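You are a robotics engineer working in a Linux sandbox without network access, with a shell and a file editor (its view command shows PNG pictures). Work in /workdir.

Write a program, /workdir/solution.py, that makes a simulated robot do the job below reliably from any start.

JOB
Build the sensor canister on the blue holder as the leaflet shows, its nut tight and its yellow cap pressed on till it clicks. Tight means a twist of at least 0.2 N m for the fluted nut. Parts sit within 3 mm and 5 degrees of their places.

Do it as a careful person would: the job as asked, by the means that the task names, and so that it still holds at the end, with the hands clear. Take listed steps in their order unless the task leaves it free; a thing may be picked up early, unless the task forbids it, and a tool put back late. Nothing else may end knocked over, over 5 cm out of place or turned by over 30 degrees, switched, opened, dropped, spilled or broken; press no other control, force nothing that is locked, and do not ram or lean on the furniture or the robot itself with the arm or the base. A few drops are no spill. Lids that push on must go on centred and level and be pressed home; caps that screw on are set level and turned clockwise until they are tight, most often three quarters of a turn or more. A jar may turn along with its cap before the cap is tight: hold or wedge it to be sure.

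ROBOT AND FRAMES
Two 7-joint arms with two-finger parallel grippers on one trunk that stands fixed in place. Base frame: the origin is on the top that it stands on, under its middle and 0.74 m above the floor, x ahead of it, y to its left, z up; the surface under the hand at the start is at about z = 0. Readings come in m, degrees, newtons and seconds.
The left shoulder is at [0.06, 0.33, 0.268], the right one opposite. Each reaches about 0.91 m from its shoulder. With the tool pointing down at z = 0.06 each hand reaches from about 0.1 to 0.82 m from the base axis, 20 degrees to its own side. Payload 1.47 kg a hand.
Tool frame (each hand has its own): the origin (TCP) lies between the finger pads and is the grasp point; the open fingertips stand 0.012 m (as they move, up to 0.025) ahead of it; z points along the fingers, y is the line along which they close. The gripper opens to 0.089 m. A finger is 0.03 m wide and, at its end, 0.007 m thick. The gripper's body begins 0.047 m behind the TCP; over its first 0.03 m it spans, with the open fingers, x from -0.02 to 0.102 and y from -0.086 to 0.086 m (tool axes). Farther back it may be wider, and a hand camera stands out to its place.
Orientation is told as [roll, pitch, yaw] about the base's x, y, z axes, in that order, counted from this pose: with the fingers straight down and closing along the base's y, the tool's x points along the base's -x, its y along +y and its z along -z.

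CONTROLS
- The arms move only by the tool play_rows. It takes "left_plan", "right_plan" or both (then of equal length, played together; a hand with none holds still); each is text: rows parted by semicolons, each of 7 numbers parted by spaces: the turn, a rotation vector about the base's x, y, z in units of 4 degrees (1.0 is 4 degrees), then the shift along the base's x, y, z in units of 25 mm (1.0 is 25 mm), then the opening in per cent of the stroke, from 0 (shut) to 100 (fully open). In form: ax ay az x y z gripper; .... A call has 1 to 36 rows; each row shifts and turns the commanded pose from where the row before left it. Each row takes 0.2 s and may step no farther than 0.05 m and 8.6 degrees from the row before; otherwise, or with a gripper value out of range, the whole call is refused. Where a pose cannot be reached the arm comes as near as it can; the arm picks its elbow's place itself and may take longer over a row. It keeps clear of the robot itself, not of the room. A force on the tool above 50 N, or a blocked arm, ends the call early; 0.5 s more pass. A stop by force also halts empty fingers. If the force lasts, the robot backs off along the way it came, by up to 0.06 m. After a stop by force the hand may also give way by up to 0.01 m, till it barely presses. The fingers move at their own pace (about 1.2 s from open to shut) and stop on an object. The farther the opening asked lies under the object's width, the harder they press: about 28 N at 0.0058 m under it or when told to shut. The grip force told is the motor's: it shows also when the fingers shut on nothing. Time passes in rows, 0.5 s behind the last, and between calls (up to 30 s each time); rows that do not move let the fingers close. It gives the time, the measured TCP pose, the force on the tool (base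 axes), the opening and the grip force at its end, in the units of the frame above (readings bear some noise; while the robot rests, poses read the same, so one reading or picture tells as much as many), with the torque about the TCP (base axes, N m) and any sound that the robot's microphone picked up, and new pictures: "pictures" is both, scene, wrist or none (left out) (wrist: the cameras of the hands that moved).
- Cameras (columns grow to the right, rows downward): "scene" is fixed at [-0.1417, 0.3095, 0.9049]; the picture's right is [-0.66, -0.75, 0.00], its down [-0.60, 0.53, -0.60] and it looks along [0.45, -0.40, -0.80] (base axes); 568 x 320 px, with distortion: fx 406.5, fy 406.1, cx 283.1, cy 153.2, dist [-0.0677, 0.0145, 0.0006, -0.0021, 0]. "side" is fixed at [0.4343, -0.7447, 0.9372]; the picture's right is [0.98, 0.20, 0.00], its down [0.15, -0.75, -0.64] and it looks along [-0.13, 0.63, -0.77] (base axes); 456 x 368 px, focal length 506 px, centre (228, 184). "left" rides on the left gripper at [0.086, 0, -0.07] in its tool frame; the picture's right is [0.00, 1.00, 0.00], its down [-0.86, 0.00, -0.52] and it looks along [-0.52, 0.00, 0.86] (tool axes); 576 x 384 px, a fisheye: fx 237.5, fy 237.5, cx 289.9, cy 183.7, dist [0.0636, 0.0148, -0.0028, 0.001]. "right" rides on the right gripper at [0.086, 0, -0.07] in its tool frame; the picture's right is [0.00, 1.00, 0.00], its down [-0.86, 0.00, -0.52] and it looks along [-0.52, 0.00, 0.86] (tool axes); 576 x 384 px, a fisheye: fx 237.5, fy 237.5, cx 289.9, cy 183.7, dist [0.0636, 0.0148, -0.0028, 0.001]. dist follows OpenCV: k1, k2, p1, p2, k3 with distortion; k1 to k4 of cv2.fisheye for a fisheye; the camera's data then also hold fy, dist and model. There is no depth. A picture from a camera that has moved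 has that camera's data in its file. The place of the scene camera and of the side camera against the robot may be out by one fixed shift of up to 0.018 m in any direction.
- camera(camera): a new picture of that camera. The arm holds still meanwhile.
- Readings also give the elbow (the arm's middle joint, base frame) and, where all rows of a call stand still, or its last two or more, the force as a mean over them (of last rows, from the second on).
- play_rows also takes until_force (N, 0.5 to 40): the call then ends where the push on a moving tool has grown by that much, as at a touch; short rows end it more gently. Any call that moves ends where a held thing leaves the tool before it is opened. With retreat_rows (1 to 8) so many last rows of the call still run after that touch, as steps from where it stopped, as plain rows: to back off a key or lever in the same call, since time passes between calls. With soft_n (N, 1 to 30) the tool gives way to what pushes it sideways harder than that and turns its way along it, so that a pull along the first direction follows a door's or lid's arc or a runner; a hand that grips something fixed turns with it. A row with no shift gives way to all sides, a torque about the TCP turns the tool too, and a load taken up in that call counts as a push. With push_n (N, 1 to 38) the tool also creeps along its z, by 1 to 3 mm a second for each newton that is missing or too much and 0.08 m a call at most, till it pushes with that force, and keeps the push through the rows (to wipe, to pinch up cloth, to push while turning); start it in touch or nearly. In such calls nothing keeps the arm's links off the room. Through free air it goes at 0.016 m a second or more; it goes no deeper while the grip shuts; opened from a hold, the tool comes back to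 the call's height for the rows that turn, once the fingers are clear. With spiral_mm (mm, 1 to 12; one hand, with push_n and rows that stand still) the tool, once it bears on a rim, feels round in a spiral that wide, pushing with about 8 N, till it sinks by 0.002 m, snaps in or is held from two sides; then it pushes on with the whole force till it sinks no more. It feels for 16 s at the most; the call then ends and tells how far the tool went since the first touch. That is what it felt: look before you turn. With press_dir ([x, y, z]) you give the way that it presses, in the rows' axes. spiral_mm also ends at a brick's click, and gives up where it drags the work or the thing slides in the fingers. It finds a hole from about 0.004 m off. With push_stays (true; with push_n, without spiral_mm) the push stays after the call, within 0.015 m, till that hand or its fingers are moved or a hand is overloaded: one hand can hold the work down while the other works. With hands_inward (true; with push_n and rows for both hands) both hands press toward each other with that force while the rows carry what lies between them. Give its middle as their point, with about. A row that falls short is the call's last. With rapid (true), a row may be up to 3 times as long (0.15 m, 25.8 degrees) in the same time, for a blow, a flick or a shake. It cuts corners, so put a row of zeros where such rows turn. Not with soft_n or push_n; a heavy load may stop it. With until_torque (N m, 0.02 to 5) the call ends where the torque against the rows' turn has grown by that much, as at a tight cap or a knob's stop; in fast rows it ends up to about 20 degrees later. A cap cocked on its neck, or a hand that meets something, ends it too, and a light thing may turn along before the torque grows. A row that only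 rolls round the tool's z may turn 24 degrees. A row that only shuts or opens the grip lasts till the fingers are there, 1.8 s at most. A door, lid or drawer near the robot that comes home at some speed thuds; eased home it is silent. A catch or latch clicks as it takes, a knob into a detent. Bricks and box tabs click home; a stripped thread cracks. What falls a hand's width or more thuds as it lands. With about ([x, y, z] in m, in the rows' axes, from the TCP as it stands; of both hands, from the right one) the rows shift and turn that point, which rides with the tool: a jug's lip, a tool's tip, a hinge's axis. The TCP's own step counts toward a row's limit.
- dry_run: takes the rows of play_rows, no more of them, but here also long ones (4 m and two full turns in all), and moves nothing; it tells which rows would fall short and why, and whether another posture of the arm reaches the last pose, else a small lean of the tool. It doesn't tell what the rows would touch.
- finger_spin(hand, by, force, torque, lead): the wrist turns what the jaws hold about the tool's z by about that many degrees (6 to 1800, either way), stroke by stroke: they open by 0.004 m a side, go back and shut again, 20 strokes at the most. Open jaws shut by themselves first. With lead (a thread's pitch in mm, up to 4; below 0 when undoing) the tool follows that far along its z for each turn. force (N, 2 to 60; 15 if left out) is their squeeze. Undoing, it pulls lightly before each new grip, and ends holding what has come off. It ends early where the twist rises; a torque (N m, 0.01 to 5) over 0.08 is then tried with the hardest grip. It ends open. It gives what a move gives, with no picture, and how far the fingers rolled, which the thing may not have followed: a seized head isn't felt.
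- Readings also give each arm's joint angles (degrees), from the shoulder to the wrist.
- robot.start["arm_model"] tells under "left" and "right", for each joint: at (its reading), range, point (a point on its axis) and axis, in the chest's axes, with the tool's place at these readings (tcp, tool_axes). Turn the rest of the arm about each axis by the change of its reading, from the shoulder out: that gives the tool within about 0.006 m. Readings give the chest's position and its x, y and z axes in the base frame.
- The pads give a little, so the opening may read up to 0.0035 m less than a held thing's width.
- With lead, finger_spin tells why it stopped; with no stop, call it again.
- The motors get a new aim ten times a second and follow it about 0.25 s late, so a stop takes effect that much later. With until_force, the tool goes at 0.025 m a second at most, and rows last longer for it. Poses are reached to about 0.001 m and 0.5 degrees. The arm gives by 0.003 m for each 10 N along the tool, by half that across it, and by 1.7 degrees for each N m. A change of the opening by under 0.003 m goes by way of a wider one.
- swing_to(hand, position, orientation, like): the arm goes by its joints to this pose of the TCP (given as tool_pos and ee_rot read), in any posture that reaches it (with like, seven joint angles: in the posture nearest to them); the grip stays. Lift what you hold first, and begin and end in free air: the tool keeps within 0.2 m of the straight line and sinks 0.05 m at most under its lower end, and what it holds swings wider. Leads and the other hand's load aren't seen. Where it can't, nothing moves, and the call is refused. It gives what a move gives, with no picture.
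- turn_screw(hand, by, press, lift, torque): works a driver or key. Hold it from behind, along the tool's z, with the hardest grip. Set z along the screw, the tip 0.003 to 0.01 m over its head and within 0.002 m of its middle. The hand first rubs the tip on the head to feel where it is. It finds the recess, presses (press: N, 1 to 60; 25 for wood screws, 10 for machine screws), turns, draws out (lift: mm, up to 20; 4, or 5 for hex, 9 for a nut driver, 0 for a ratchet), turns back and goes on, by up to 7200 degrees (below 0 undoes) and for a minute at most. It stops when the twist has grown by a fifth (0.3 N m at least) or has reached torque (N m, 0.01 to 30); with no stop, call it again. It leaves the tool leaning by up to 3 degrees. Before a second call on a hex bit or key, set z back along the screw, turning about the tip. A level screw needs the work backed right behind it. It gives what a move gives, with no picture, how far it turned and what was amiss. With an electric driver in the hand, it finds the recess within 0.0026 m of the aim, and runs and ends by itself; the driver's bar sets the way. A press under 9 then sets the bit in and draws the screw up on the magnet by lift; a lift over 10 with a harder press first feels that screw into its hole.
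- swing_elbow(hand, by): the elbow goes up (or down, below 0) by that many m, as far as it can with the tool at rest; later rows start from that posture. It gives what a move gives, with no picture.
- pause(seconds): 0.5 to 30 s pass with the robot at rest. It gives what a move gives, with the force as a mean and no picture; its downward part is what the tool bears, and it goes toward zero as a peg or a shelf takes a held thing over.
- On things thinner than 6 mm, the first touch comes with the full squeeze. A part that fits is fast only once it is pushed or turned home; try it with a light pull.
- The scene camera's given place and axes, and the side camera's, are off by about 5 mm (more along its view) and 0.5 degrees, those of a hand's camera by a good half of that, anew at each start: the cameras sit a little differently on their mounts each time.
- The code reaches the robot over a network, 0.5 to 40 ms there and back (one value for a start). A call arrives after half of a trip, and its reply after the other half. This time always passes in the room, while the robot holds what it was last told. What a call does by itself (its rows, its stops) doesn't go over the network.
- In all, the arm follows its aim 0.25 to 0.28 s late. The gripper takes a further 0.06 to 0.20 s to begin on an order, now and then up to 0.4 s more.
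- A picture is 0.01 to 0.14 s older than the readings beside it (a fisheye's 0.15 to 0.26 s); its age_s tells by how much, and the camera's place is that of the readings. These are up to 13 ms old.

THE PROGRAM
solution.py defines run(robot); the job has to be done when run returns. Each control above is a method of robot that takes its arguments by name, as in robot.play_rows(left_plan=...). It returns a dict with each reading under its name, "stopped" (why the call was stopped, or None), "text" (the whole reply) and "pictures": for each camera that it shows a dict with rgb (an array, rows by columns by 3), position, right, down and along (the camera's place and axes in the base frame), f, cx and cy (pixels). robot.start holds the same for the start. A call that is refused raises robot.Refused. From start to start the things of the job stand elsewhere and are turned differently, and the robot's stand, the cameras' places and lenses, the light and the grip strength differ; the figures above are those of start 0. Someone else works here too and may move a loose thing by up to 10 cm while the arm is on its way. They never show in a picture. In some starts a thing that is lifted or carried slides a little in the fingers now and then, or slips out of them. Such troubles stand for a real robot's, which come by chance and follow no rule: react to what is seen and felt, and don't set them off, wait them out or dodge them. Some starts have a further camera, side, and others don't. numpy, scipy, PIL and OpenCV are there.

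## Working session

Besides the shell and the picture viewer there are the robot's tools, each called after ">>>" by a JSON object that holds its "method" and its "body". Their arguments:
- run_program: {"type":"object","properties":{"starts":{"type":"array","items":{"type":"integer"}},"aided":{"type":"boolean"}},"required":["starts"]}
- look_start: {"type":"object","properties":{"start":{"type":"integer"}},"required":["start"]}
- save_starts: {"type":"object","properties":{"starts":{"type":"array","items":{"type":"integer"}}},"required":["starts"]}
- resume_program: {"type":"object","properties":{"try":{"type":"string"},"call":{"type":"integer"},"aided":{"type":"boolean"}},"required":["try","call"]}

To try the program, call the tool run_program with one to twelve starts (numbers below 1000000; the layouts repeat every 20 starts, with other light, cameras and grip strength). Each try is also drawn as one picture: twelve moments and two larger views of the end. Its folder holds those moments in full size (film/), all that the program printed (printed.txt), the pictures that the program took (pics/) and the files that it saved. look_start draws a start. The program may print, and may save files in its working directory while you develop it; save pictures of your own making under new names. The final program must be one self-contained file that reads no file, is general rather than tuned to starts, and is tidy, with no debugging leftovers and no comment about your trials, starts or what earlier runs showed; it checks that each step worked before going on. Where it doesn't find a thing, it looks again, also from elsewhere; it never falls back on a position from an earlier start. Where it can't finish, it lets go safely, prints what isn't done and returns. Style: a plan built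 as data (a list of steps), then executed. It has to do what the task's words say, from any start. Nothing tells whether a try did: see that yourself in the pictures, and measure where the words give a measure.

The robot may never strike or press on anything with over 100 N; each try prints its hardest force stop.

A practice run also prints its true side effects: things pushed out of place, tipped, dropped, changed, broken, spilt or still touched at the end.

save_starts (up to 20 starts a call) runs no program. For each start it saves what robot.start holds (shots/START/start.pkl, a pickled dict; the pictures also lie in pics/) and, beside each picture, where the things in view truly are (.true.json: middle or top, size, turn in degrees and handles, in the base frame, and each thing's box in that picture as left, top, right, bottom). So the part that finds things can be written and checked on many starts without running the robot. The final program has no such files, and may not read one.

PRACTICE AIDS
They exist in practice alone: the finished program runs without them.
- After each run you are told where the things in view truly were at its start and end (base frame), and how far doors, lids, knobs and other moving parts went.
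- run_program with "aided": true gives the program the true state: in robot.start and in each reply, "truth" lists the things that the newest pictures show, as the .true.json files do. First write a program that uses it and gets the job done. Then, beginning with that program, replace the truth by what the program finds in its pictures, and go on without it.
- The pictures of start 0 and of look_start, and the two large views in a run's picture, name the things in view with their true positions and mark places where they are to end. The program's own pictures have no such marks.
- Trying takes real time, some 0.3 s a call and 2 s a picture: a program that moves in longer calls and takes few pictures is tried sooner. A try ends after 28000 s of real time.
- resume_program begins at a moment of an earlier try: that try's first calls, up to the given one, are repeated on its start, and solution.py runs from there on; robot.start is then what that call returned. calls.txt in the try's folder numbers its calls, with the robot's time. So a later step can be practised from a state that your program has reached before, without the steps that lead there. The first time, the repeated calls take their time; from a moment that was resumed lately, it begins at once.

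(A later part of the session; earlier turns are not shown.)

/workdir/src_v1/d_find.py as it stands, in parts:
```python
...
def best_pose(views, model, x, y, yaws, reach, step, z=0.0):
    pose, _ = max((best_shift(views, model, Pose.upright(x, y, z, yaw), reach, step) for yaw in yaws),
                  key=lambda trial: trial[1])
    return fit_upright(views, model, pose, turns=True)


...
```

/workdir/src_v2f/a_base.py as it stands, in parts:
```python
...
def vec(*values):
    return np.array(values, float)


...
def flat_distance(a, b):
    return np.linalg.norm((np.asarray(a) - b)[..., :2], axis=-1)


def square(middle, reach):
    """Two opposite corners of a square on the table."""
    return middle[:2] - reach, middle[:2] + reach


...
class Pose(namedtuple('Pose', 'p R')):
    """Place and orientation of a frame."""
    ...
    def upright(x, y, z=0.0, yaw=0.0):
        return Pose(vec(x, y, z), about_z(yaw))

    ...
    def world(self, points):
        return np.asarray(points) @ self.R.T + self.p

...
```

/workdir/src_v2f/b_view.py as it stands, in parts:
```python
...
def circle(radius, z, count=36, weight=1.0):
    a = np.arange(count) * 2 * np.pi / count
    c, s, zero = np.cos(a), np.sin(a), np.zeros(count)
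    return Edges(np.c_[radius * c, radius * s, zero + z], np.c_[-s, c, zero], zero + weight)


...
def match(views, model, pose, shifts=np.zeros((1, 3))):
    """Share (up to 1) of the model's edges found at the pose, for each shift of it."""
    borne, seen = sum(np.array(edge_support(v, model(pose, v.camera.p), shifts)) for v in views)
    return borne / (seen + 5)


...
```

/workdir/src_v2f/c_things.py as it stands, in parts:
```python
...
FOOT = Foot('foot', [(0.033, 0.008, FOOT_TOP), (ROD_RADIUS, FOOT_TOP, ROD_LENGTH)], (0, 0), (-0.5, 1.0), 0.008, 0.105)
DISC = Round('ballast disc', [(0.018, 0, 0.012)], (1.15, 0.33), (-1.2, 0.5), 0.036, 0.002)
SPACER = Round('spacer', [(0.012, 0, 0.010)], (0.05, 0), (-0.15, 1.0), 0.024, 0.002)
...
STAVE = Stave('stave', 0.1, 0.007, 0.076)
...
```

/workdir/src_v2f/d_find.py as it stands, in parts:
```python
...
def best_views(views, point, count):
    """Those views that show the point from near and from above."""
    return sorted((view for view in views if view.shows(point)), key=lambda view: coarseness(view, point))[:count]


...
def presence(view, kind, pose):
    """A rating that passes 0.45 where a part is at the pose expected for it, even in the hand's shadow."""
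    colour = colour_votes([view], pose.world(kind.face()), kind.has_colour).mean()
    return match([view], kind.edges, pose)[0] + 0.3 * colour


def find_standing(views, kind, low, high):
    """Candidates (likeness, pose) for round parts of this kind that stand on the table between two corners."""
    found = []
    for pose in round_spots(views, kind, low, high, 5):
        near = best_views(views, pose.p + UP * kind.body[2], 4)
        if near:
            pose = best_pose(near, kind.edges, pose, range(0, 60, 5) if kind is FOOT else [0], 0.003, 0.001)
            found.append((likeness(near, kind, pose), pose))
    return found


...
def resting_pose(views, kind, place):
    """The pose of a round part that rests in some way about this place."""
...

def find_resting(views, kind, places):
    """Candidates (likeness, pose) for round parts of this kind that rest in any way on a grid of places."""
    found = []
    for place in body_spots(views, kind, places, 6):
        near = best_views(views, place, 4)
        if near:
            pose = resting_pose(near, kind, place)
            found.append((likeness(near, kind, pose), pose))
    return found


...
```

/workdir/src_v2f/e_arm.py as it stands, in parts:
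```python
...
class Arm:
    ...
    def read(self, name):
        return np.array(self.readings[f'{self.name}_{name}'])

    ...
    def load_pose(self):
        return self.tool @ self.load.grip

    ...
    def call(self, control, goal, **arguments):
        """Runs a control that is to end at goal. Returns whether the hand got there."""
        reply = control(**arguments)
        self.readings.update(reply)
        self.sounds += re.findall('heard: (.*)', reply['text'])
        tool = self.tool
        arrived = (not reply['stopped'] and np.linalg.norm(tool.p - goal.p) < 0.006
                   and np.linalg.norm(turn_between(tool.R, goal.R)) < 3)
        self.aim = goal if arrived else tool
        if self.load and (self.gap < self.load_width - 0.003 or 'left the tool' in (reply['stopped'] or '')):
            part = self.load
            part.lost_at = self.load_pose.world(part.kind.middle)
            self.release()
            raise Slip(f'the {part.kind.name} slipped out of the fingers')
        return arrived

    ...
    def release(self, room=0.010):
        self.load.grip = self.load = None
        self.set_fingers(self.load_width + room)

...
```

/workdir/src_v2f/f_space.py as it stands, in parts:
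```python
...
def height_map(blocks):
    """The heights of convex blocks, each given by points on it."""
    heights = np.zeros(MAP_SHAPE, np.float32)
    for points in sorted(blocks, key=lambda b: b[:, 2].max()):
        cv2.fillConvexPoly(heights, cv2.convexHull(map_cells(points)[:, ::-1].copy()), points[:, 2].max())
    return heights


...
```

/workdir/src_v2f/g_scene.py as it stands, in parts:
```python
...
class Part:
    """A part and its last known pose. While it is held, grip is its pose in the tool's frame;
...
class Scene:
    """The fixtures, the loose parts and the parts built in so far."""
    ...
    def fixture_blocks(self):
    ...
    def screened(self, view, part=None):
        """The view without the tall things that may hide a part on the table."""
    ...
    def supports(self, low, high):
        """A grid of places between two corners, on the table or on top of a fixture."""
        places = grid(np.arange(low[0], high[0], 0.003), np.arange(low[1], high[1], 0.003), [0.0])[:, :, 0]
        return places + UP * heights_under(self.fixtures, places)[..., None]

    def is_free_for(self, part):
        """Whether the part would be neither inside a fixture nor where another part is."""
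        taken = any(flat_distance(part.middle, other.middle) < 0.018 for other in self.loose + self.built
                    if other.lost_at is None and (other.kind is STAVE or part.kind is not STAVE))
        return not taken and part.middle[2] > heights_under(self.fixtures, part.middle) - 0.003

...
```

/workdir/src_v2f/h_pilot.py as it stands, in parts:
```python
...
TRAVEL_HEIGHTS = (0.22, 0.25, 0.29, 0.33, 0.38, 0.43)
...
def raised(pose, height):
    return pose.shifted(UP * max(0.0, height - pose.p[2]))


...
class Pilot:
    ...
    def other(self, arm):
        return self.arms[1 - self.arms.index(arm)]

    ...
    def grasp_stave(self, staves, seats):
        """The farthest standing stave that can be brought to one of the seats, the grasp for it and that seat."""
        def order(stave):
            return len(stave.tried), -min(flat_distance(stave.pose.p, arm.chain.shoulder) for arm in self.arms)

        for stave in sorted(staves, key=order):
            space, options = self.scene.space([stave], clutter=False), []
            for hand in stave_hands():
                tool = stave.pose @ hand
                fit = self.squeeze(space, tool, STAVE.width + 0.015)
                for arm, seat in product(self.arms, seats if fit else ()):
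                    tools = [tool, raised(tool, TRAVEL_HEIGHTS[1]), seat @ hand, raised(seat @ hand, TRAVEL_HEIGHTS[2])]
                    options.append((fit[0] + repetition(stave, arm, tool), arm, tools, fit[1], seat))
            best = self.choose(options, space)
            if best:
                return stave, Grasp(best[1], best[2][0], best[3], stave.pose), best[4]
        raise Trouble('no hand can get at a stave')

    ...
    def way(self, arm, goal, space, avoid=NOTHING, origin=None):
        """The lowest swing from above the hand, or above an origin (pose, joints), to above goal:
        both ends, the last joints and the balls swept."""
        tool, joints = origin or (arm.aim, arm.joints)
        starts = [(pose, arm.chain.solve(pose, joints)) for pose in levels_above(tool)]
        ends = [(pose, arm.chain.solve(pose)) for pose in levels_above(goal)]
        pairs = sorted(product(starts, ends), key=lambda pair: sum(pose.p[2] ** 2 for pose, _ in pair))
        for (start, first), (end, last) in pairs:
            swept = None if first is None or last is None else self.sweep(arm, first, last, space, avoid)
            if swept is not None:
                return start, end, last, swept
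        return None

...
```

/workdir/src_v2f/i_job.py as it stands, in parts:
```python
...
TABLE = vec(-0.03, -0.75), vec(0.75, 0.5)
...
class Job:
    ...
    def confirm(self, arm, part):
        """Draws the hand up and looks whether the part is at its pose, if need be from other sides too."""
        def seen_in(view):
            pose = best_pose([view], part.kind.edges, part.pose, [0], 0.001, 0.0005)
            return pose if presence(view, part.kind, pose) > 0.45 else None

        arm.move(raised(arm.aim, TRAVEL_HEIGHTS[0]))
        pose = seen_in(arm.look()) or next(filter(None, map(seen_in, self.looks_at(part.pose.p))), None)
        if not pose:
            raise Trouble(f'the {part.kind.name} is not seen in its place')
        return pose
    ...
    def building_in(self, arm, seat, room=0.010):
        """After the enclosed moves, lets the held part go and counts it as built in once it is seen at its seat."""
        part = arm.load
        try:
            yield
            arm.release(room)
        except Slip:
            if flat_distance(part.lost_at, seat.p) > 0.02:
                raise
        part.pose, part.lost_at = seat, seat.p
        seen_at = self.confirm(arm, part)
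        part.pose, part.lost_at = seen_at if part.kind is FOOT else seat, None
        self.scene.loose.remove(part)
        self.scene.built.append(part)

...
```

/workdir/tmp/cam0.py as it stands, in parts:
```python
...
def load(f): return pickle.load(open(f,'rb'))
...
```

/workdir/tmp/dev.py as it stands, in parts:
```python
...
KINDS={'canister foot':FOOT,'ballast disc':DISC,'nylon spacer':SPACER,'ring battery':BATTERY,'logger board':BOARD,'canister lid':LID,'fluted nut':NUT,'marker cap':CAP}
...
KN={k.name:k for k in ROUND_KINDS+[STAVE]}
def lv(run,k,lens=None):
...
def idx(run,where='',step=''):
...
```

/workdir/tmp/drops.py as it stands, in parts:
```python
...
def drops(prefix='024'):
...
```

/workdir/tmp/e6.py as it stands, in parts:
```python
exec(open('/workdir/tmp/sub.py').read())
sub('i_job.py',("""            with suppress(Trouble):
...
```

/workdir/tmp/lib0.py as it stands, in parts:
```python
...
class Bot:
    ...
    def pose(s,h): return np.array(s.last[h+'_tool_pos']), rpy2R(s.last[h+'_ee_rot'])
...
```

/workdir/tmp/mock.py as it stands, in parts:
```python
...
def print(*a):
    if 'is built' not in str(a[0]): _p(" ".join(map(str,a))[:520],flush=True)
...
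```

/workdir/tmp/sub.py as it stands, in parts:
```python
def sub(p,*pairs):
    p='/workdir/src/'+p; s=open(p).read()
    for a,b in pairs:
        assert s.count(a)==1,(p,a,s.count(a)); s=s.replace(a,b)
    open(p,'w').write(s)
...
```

```bash
cd /workdir; ls tmp/*.py tmp/*.pkl | tr '\n' ' '; echo; cat tmp/drops.py | head -30; grep -l drops.pkl tmp/*.py; cat > tmp/q4.py <<'E'
exec(open('/workdir/tmp/dev.py').read())
run='028_start48'
for k in (49,60,72,75,77,79):
    v=lv(run,k); rod=v.built[0].pose.p[:2]
    print(k,[round(float(presence(v,DISC,Pose.upright(*rod,z))),2) for z in (0.034,0.046)])
print(idx(run,'search/looks_at'),idx(run,'inspect/looks_at'),idx(run,'look_round','spacer'))
E
python tmp/q4.py
```

```text
tmp/a.py tmp/a1.py tmp/a2.py tmp/a3.py tmp/a4.py tmp/all.py tmp/b.py tmp/ba.py tmp/c.py tmp/cal0.pkl tmp/cal1.pkl tmp/cam0.py tmp/crop.py tmp/dev.py tmp/drops.pkl tmp/drops.py tmp/drops2.pkl tmp/e.py tmp/e1.py tmp/e2.py tmp/e3.py tmp/e4.py tmp/e5.py tmp/e6.py tmp/exp.py tmp/hooks.py tmp/kin.py tmp/lay.py tmp/lib0.py tmp/lib1.py tmp/lib2.py tmp/m2.py tmp/m3.py tmp/m4.py tmp/mkscenes.py tmp/mock.py tmp/mock_fall.py tmp/mock_flip.py tmp/mont.py tmp/pole_exp.py tmp/pres.py tmp/probe1.py tmp/q1.py tmp/q2.py tmp/q3.py tmp/scenes.pkl tmp/sub.py tmp/t.py tmp/t1.py tmp/t2.py tmp/t3.py tmp/t4.py tmp/t5.py tmp/t6.py tmp/x.py tmp/x_drop.py tmp/x_dry.py tmp/x_ids.py tmp/x_rec.py 
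exec(open('/workdir/tmp/dev.py').read())
TN={v.name:k for k,v in KINDS.items()}; TN['stave']='force stave'
def drops(prefix='024'):
    out=[]
    for d in sorted(glob.glob(f'/workdir/runs/{prefix}_start*')):
        run=os.path.basename(d)
        for l in open(d+'/log.txt'):
            if not l.startswith('DROP'): continue
            w=l.split(); name=' '.join(w[1:-10]); mode,k0,k1=map(int,w[-10:-7]); at=np.array(w[-7:-4],float)*MM; fr=np.array(w[-3:],float)*MM
            ks=[k for k in range(k0,k1+1) if os.path.exists(f'{d}/v{k:03d}.pkl')]
            D=[pickle.load(open(f'{d}/v{k:03d}.pkl','rb')) for k in ks]
            others=[p[0] for n,p in D[0]['loose'] if n==name]+[o['T']['centre'] for o in out if o['run']==run and o['name']==name and o['T']]
            T=[t for t in D[-1]['truth']+D[0]['truth']+D[1]['truth'] if t['name']==TN[name] and all(flat_distance(t['centre'],o)>0.012 or abs(t['tilt']-90)<60 and name=='stave' for o in others)]
            out.append(dict(run=run,name=name,mode=mode,ks=ks,at=at,fr=fr,T=T[0] if T else None))
    return out
if __name__=='__main__':
    O=drops(); pickle.dump(O,open('/workdir/tmp/drops.pkl','wb'))
    for name in dict.fromkeys(o['name'] for o in O):
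        print(name,' | '.join(f"m{o['mode']} "+(f"{flat_distance(o['T']['centre'],o['at'])*1000:.0f}mm {o['T']['tilt']}° z{o['T']['centre'][2]*1000:.0f}" if o['T'] else 'gone') for o in sorted(O,key=lambda o:o['mode']) if o['name']==name))
tmp/drops.py
tmp/t1.py
49 [0.7, 0.39]
60 [0.71, 0.4]
72 [0.36, 0.28]
75 [0.28, 0.42]
77 [0.28, 0.45]
79 [0.34, 0.36]
[81, 83, 85, 104, 106, 108, 161, 163, 165, 179] [88, 92, 96, 111, 115, 119, 123, 127, 131, 146, 149, 151, 168, 181, 183, 186] [134, 136, 138, 140, 142, 144]
```

```bash
cd /workdir; cat tmp/t1.py; ls runs | grep -c 024; ls runs/024_start* | grep -c pkl; python - <<'E'
import pickle
for f in ('drops','drops2'):
    O=pickle.load(open(f'/workdir/tmp/{f}.pkl','rb')); print(f,len(O),[(o['run'][-7:],o['ks'],o['T'] and o['T']['tilt']) for o in O if o['name']=='spacer'])
E
```

```text
exec(open('/workdir/tmp/dev.py').read())
O=pickle.load(open('tmp/drops.pkl','rb')); ims=[]
for name in ('cap','nut','logger board','lid','spacer','battery'):
    L=[o for o in O if o['name']==name and o['T'] and o['T']['centre'][2]>0]
    L=sorted(L,key=lambda o:-o['T']['tilt'])
    L=L[:4]+L[-1:] if name in('cap','nut','logger board','lid') else L[:1]+L[-1:]+L[2:3]*(name=='spacer')
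    for o in L:
        V=[lv(o['run'],k) for k in o['ks']]; V=best_views(V,np.array(o['T']['centre']),2)
        h=32 if name=='lid' else 16
        ims+=[crop(v,o['T']['centre'],None,h,64/h,f"{o['T']['tilt']}",1.4) for v in (V*2)[:2]]
show(ims,10)
8
502
drops 74 [('start11', [61, 63, 65], 180), ('start14', [61, 63, 65], 180), ('start17', [61, 63, 65], 0), ('start18', [60, 62, 64], 0), ('_start3', [61, 63, 65], 90), ('_start6', [62, 64, 66], 0), ('_start7', [52, 54, 56], 0), ('_start9', [63, 65, 67], 0)]
drops2 75 [('start11', [61, 63, 65], 180), ('start14', [61, 63, 65], 180), ('start17', [61, 63, 65], 0), ('start18', [60, 62, 64], 0), ('_start3', [61, 63, 65], 90), ('_start6', [62, 64, 66], 0), ('_start7', [52, 54, 56], 0), ('_start9', [63, 65, 67], 0)]
```

```bash
cd /workdir; cat > tmp/t7.py <<'E'
exec(open('/workdir/tmp/dev.py').read())
def scene_of(v):
    sc=Scene([vec(0.06,0.33,0.268),vec(0.06,-0.33,0.268)]); sc.holder,sc.rack=v.holder,v.rack; sc.leaflet=v.d['leaflet'] and Pose(*v.d['leaflet'])
    sc.built=v.built; sc.loose=[p for p in v.loose]; sc.fixtures=height_map(sc.fixture_blocks()); return sc
def cands(run,ks,kind,low,high):
    V=[lv(run,k) for k in ks]; sc=scene_of(V[-1]); sc.loose=[p for p in sc.loose if p.kind is not kind]
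    views=[sc.screened(v) for v in V]; out=[]
    for s,pose in sorted(find_resting(views,kind,sc.supports(low,high)),key=lambda c:-c[0]):
        if s<0.25 or not sc.is_free_for(Part(kind,pose)): continue
        c=pose.world(kind.middle); near=best_views(views,c,4)
        T=[t for v in V for t in v.T or [] if KINDS.get(t['name']) is kind]
        true=any(flat_distance(c,t['centre'])<(0.008 if kind is not FOOT else 0.07) for t in T)
        echo=match(near,kind.edges,pose,circle(2*kind.radius,0,72).points).max()
        out.append((round(float(s),2),round(float(match(near,kind.edges,pose)[0]),2),round(float(echo),2),round(pose.lean),'T' if true else 'f'))
    return out
if __name__=='__main__':
    r='028_start48'
    for ks,at,reach in (([81,83,85],(.357,-.05),.28),([88,92,96],(.383,.003),.02),([104,106,108],(.358,.02),.28),([134,136,138,140,142,144],None,0),([146,149,151],(.518,-.603),.02),([161,163,165],(.527,-.592),.28),([168],(.525,-.873),.02),([179],(.55,-.88),.28),([181,183,186],(.547,-.729),.02)):
        print(ks,cands(r,ks,SPACER,*(square(vec(*at,0),reach) if at else TABLE)),flush=True)
    O=pickle.load(open('tmp/drops.pkl','rb'))
    for o in O:
        if o['name'] in sys.argv[1:] and o['T'] and o['T']['centre'][2]>0:
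            print(o['name'],o['run'][-7:],o['T']['tilt'],cands(o['run'],o['ks'],KN[o['name']],*square(o['at'],0.28)),flush=True)
E
time python tmp/t7.py spacer nut cap
```

```text
[81, 83, 85] [(0.31, 0.33, 0.31, 91, 'f')]
[88, 92, 96] []
[104, 106, 108] [(0.4, 0.4, 0.42, 86, 'f'), (0.38, 0.38, 0.33, 89, 'f'), (0.31, 0.36, 0.23, 82, 'f')]
[134, 136, 138, 140, 142, 144] [(0.55, 0.55, 0.44, 89, 'f'), (0.54, 0.54, 0.47, 94, 'f'), (0.53, 0.53, 0.51, 89, 'f'), (0.51, 0.51, 0.67, 83, 'f'), (0.38, 0.38, 0.38, 90, 'f'), (0.28, 0.48, 0.31, 91, 'f')]
[146, 149, 151] [(0.52, 0.52, 0.39, 91, 'f')]
[161, 163, 165] [(0.53, 0.53, 0.49, 92, 'f'), (0.49, 0.49, 0.46, 89, 'f'), (0.49, 0.57, 0.61, 77, 'f'), (0.33, 0.33, 0.35, 105, 'f'), (0.26, 0.36, 0.21, 91, 'f')]
[168] [(0.7, 0.7, 0.69, 89, 'f'), (0.68, 0.68, 0.7, 91, 'f')]
[179] [(0.82, 0.82, 0.83, 87, 'f'), (0.82, 0.82, 0.82, 87, 'f'), (0.81, 0.81, 0.81, 94, 'f'), (0.77, 0.77, 0.79, 93, 'f'), (0.49, 0.49, 0.46, 85, 'f')]
[181, 183, 186] [(0.67, 0.67, 0.63, 91, 'f')]
cap start11 0 [(0.83, 0.83, 0.02, 4, 'T')]
nut start11 180 [(0.76, 0.76, 0.01, 177, 'T'), (0.52, 0.52, 0.48, 63, 'f'), (0.47, 0.49, 0.34, 87, 'f'), (0.37, 0.45, 0.49, 83, 'f'), (0.34, 0.4, 0.39, 118, 'f')]
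spacer start11 180 [(0.88, 0.88, 0.05, 0, 'T'), (0.34, 0.34, 0.27, 91, 'f'), (0.3, 0.43, 0.23, 104, 'f'), (0.26, 0.37, 0.25, 84, 'f')]
cap start14 91 [(0.59, 0.66, 0.15, 90, 'T')]
nut start14 0 [(0.78, 0.78, 0.04, 177, 'T'), (0.53, 0.53, 0.48, 91, 'f'), (0.33, 0.5, 0.44, 90, 'f'), (0.29, 0.43, 0.4, 91, 'f')]
spacer start14 180 [(0.86, 0.86, 0.1, 1, 'T'), (0.41, 0.41, 0.09, 94, 'f'), (0.39, 0.39, 0.17, 108, 'f')]
cap start17 91 [(0.41, 0.69, 0.37, 86, 'T')]
nut start17 0 [(0.9, 0.9, 0.07, 4, 'T')]
spacer start17 0 [(0.89, 0.89, 0.06, 5, 'T'), (0.38, 0.38, 0.21, 86, 'f'), (0.26, 0.37, 0.22, 97, 'f')]
nut start18 90 [(0.68, 0.65, 0.19, 91, 'T')]
spacer start18 0 [(0.88, 0.88, 0.17, 2, 'T'), (0.37, 0.46, 0.3, 88, 'f'), (0.26, 0.4, 0.21, 99, 'f')]
cap _start3 91 [(0.47, 0.63, 0.26, 98, 'T')]
nut _start3 180 [(0.78, 0.78, 0.08, 176, 'T')]
spacer _start3 90 [(0.57, 0.57, 0.17, 82, 'T'), (0.42, 0.49, 0.41, 96, 'f')]
cap _start6 91 [(0.38, 0.68, 0.21, 88, 'T')]
nut _start6 90 [(0.67, 0.67, 0.08, 91, 'T')]
spacer _start6 0 [(0.87, 0.87, 0.13, 5, 'T'), (0.42, 0.42, 0.29, 88, 'f'), (0.33, 0.45, 0.11, 88, 'f')]
nut _start7 0 [(0.81, 0.81, 0.18, 2, 'T'), (0.39, 0.42, 0.31, 97, 'f')]
spacer _start7 0 [(0.88, 0.88, 0.04, 2, 'T'), (0.48, 0.48, 0.33, 91, 'f')]
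cap _start9 180 [(0.89, 0.89, 0.06, 175, 'T')]
nut _start9 0 [(0.84, 0.84, 0.13, 2, 'T')]
spacer _start9 0 [(0.88, 0.88, 0.03, 4, 'T'), (0.39, 0.39, 0.19, 90, 'f'), (0.33, 0.35, 0.4, 83, 'f'), (0.26, 0.31, 0.23, 90, 'f')]
real	1m58.676s
user	1m58.090s
sys	0m0.295s
```

```bash
cd /workdir; cat > tmp/e.py <<'E'
exec(open('/workdir/tmp/sub.py').read())
sub('src/e_arm.py',
("""        reply = control(**arguments)
        self.readings.update(reply)
""","""        start, reply = self.tool, control(**arguments)
        self.readings.update(reply)
"""),
("""            part.lost_at = self.load_pose.world(part.kind.middle)
""","""            part.lost_at = np.mean([(pose @ part.grip).world(part.kind.middle) for pose in (start, tool)], axis=0)
"""))
sub('src/i_job.py',
("""        def seen_in(view):
            pose = best_pose([view], part.kind.edges, part.pose, [0], 0.001, 0.0005)
            return pose if presence(view, part.kind, pose) > 0.45 else None

""","""        def seen_in(view):
            if any(presence(view, DISC, twin.pose) > presence(view, DISC, part.pose) for twin in twins):
                return None
            pose = best_pose([view], part.kind.edges, part.pose, [0], 0.001, 0.0005)
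            return pose if presence(view, part.kind, pose) > 0.45 else None

        twins = [other for other in self.scene.built if other.kind is part.kind is DISC]
"""),
("""            arm.release(room)
        except Slip:
            if flat_distance(part.lost_at, seat.p) > 0.02:
                raise
        part.pose, part.lost_at = seat, seat.p
""","""            arm.release(room)
            part.lost_at = seat.p
        except Slip:
            if flat_distance(arm.tool.p, seat.p) > 0.04:
                raise
        part.pose = seat
"""))
sub('src/h_pilot.py',
('''        """The lowest swing from above the hand, or above an origin (pose, joints), to above goal:
        both ends, the last joints and the balls swept."""
        tool, joints = origin or (arm.aim, arm.joints)
''','''        """A swing from above the hand, or above an origin (pose, joints), to above goal, higher where a stave
        hangs from the fingers: both ends, the last joints and the balls swept."""
        tool, joints = origin or (arm.aim, arm.joints)
        height = TRAVEL_HEIGHTS[2 if arm.load and arm.load.kind is STAVE else 0]
'''),
("key=lambda pair: sum(pose.p[2] ** 2 for pose, _ in pair))","key=lambda pair: sum((pose.p[2] - height) ** 2 for pose, _ in pair))"),
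("tools = [tool, raised(tool, TRAVEL_HEIGHTS[1]), seat @ hand,","tools = [tool, raised(tool, TRAVEL_HEIGHTS[2]), seat @ hand,"))
sub('src/d_find.py',
('''def find_resting(views, kind, places):''','''def stands_out(views, kind, pose):
    """Whether the pictures show a part at this pose, rather than straight edges that run on beside it."""
    beside = circle(2 * kind.radius, 0, 72).points
    return match(views, kind.edges, pose, beside).max() < 0.7 * match(views, kind.edges, pose)[0]


def find_resting(views, kind, places):'''),
("""        if near:
            pose = resting_pose(near, kind, place)
            found.append""","""        pose = near and resting_pose(near, kind, place)
        if pose and stands_out(near, kind, pose):
            found.append"""))
E
python tmp/e.py; sed -n 1,60p src/a_base.py | grep -n "class Pose" -A6; time python tmp/t7.py foot lid battery 'logger board' 'ballast disc' 2>&1 | cut -c1-150
```

```text
[81, 83, 85] [(0.31, 0.33, 0.31, 91, 'f')]
[88, 92, 96] []
[104, 106, 108] [(0.4, 0.4, 0.42, 86, 'f'), (0.38, 0.38, 0.33, 89, 'f'), (0.31, 0.36, 0.23, 82, 'f')]
[134, 136, 138, 140, 142, 144] [(0.55, 0.55, 0.44, 89, 'f'), (0.54, 0.54, 0.47, 94, 'f'), (0.53, 0.53, 0.51, 89, 'f'), (0.51, 0.51, 0.67, 83, 'f'), (0
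[146, 149, 151] [(0.52, 0.52, 0.39, 91, 'f')]
[161, 163, 165] [(0.53, 0.53, 0.49, 92, 'f'), (0.49, 0.49, 0.46, 89, 'f'), (0.49, 0.57, 0.61, 77, 'f'), (0.33, 0.33, 0.35, 105, 'f'), (0.26, 0.36, 0.2
[168] [(0.7, 0.7, 0.69, 89, 'f'), (0.68, 0.68, 0.7, 91, 'f')]
[179] [(0.82, 0.82, 0.83, 87, 'f'), (0.82, 0.82, 0.82, 87, 'f'), (0.81, 0.81, 0.81, 94, 'f'), (0.77, 0.77, 0.79, 93, 'f'), (0.49, 0.49, 0.46, 85, 'f')
[181, 183, 186] [(0.67, 0.67, 0.63, 91, 'f')]
logger board start11 6 [(0.79, 0.79, 0.47, 5, 'T')]
ballast disc start11 180 [(0.88, 0.88, 0.03, 1, 'T'), (0.88, 0.88, 0.04, 3, 'T')]
lid start11 0 [(0.71, 0.71, 0.05, 1, 'T'), (0.26, 0.26, 0.27, 83, 'f')]
foot start11 0 [(0.77, 0.77, 0.07, 0, 'T')]
logger board start14 180 [(0.88, 0.88, 0.05, 178, 'T')]
ballast disc start14 0 [(0.89, 0.89, 0.24, 1, 'T'), (0.85, 0.85, 0.05, 2, 'T')]
ballast disc start14 0 [(0.89, 0.89, 0.04, 1, 'T')]
battery start14 0 [(0.89, 0.89, 0.05, 2, 'T')]
lid start14 177 [(0.73, 0.73, 0.22, 174, 'T'), (0.52, 0.54, 0.07, 88, 'f')]
foot start14 103 [(0.46, 0.46, 0.03, 103, 'T'), (0.43, 0.43, 0.04, 103, 'T')]
logger board start17 180 [(0.89, 0.89, 0.08, 178, 'T')]
ballast disc start17 180 [(0.89, 0.89, 0.09, 2, 'T'), (0.85, 0.85, 0.05, 2, 'T')]
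battery start17 180 [(0.49, 0.79, 0.09, 3, 'T')]
lid start17 0 [(0.74, 0.74, 0.09, 1, 'T')]
foot start17 90 [(0.35, 0.5, 0.06, 90, 'T')]
logger board start18 0 [(0.65, 0.65, 0.31, 2, 'T')]
ballast disc start18 0 [(0.88, 0.88, 0.18, 1, 'T'), (0.86, 0.86, 0.07, 1, 'T')]
battery start18 0 [(0.9, 0.9, 0.03, 2, 'T')]
lid start18 0 [(0.65, 0.65, 0.03, 1, 'T')]
foot start18 0 [(0.75, 0.75, 0.03, 0, 'T')]
logger board _start3 0 [(0.8, 0.8, 0.05, 0, 'T')]
ballast disc _start3 180 [(0.88, 0.88, 0.2, 2, 'T'), (0.88, 0.88, 0.02, 2, 'T')]
ballast disc _start3 0 [(0.87, 0.87, 0.32, 1, 'T'), (0.84, 0.84, 0.03, 0, 'T')]
battery _start3 180 [(0.87, 0.87, 0.03, 3, 'T')]
lid _start3 0 [(0.67, 0.67, 0.04, 0, 'T'), (0.25, 0.32, 0.18, 95, 'f')]
foot _start3 0 [(0.71, 0.71, 0.06, 0, 'T')]
logger board _start6 0 [(0.82, 0.82, 0.05, 2, 'T')]
ballast disc _start6 180 [(0.88, 0.88, 0.11, 1, 'T'), (0.88, 0.88, 0.05, 2, 'T')]
ballast disc _start6 0 [(0.88, 0.88, 0.05, 1, 'T')]
battery _start6 0 [(0.86, 0.86, 0.14, 2, 'T')]
foot _start6 0 [(0.67, 0.67, 0.05, 0, 'T')]
logger board _start7 0 [(0.82, 0.82, 0.05, 1, 'T')]
ballast disc _start7 180 [(0.89, 0.89, 0.08, 2, 'T'), (0.87, 0.87, 0.06, 3, 'T')]
ballast disc _start7 0 [(0.91, 0.91, 0.07, 0, 'T'), (0.89, 0.89, 0.03, 1, 'T')]
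battery _start7 0 [(0.89, 0.89, 0.02, 1, 'T')]
lid _start7 180 [(0.66, 0.66, 0.04, 174, 'T')]
foot _start7 0 [(0.75, 0.75, 0.03, 0, 'T')]
logger board _start9 0 [(0.84, 0.84, 0.24, 1, 'T')]
ballast disc _start9 0 [(0.9, 0.9, 0.13, 1, 'T'), (0.9, 0.9, 0.03, 2, 'T')]
ballast disc _start9 0 [(0.9, 0.9, 0.04, 1, 'T'), (0.88, 0.88, 0.18, 2, 'T')]
battery _start9 0 [(0.87, 0.87, 0.1, 2, 'T')]
lid _start9 21 [(0.65, 0.65, 0.19, 165, 'T')]
foot _start9 0 [(0.77, 0.77, 0.05, 0, 'T')]Traceback (most recent call last):
  File "/workdir/tmp/e.py", line 2, in <module>
    sub('src/e_arm.py',
    ~~~^^^^^^^^^^^^^^^^
    ("""        reply = control(**arguments)
    ^^^^^^^^^^^^^^^^^^^^^^^^^^^^^^^^^^^^^^^^
    ...<5 lines>...
    ""","""            part.lost_at = np.mean([(pose @ part.grip).world(part.kind.middle) for pose in (start, tool)], axis=0)
    ^^^^^^^^^^^^^^^^^^^^^^^^^^^^^^^^^^^^^^^^^^^^^^^^^^^^^^^^^^^^^^^^^^^^^^^^^^^^^^^^^^^^^^^^^^^^^^^^^^^^^^^^^^^^^^^^^^^^^^^^^
    """))
    ^^^^^
  File "<string>", line 2, in sub
FileNotFoundError: [Errno 2] No such file or directory: '/workdir/src/src/e_arm.py'

real	3m59.257s
user	3m58.380s
sys	0m0.435s
```

```bash
cd /workdir; sed -i "s#sub('src/#sub('#" tmp/e.py; python - <<'E'
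s=open('/workdir/tmp/e.py').read()
s=s.replace('''def stands_out(views, kind, pose):
    """Whether the pictures show a part at this pose, rather than straight edges that run on beside it."""
    beside = circle(2 * kind.radius, 0, 72).points
    return match(views, kind.edges, pose, beside).max() < 0.7 * match(views, kind.edges, pose)[0]
''','''def is_mere_line(views, kind, pose):
    """Whether what looks like a part on its side is a piece of straight edges that run on beside it."""
    beside = match(views, kind.edges, pose, circle(2 * kind.radius, 0, 72).points).max()
    return 50 < pose.lean < 130 and beside > 0.7 * match(views, kind.edges, pose)[0]
''').replace("if pose and stands_out(near, kind, pose):","if pose and not is_mere_line(near, kind, pose):")
open('/workdir/tmp/e.py','w').write(s)
E
python tmp/e.py && diff -r src src_v2f | grep -c '^[<>]'; grep -n "class Pose" -A3 src/a_base.py; awk 'length>120' src/*.py; cat build.sh; time python tmp/mock.py 0 3 6 8 13 18 2>&1 | tail -12 | cut -c1-200
```

```text
31
88:class Pose(namedtuple('Pose', 'p R')):
89-    """Place and orientation of a frame."""
90-
91-    @staticmethod
#!/bin/bash
# ./build.sh [dev [extra.py]]
cd /workdir
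if [ "$1" = dev ]; then cat src/*.py tmp/hooks.py $2 > solution.py; else cat src/*.py > solution.py; fi
python -c "import ast;ast.parse(open('solution.py').read())" && wc -l solution.py
0 sim 456 cpu 7.4 Lfoo Ldis Ldis Lspa-8' Lbat Lboa Lsta Lsta Rsta ~r ~l Rsta Rsta Rsta Rlid Rnut Rcap-16
3 sim 504 cpu 9.8 Lfoo Ldis Ldis Lspa' Lbat Lboa Lsta Lsta Rsta ~r Rsta Rsta Rsta Rlid-8 Rnut-32 Rcap-16
6 sim 513 cpu 6.8 Lfoo-16 Ldis Ldis Lspa Lbat Lboa Lsta Lsta Lsta Lsta Lsta Rsta ~r Rlid Rnut Rcap
8 sim 455 cpu 7.7 Lfoo Ldis+8 Ldis Lspa Lbat Lboa Lsta Lsta Rsta ~r Rsta Rsta Rsta Rlid Rnut Rcap-8
13 sim 490 cpu 12.5 Lfoo Ldis Ldis+16 Rspa+16' ~r Rbat Rboa Rsta Rsta Rsta Rsta Rsta Rsta Rlid-8' Rnut-24 Rcap-24
18 sim 463 cpu 6.6 Lfoo Ldis Rdis-32 ~r Rspa ~l Lbat ~l Lboa Rsta ~r Rsta Rsta Rsta Rsta Rsta Rlid Rnut Rcap+8'
real	0m51.461s
user	0m50.813s
sys	0m0.689s
```

```bash
cd /workdir; cp -r src src_v2g; ./build.sh dev; df -h /workdir | tail -1
```

```text
2164 solution.py
/dev/vda        252G  3.3G   78G   5% /
```

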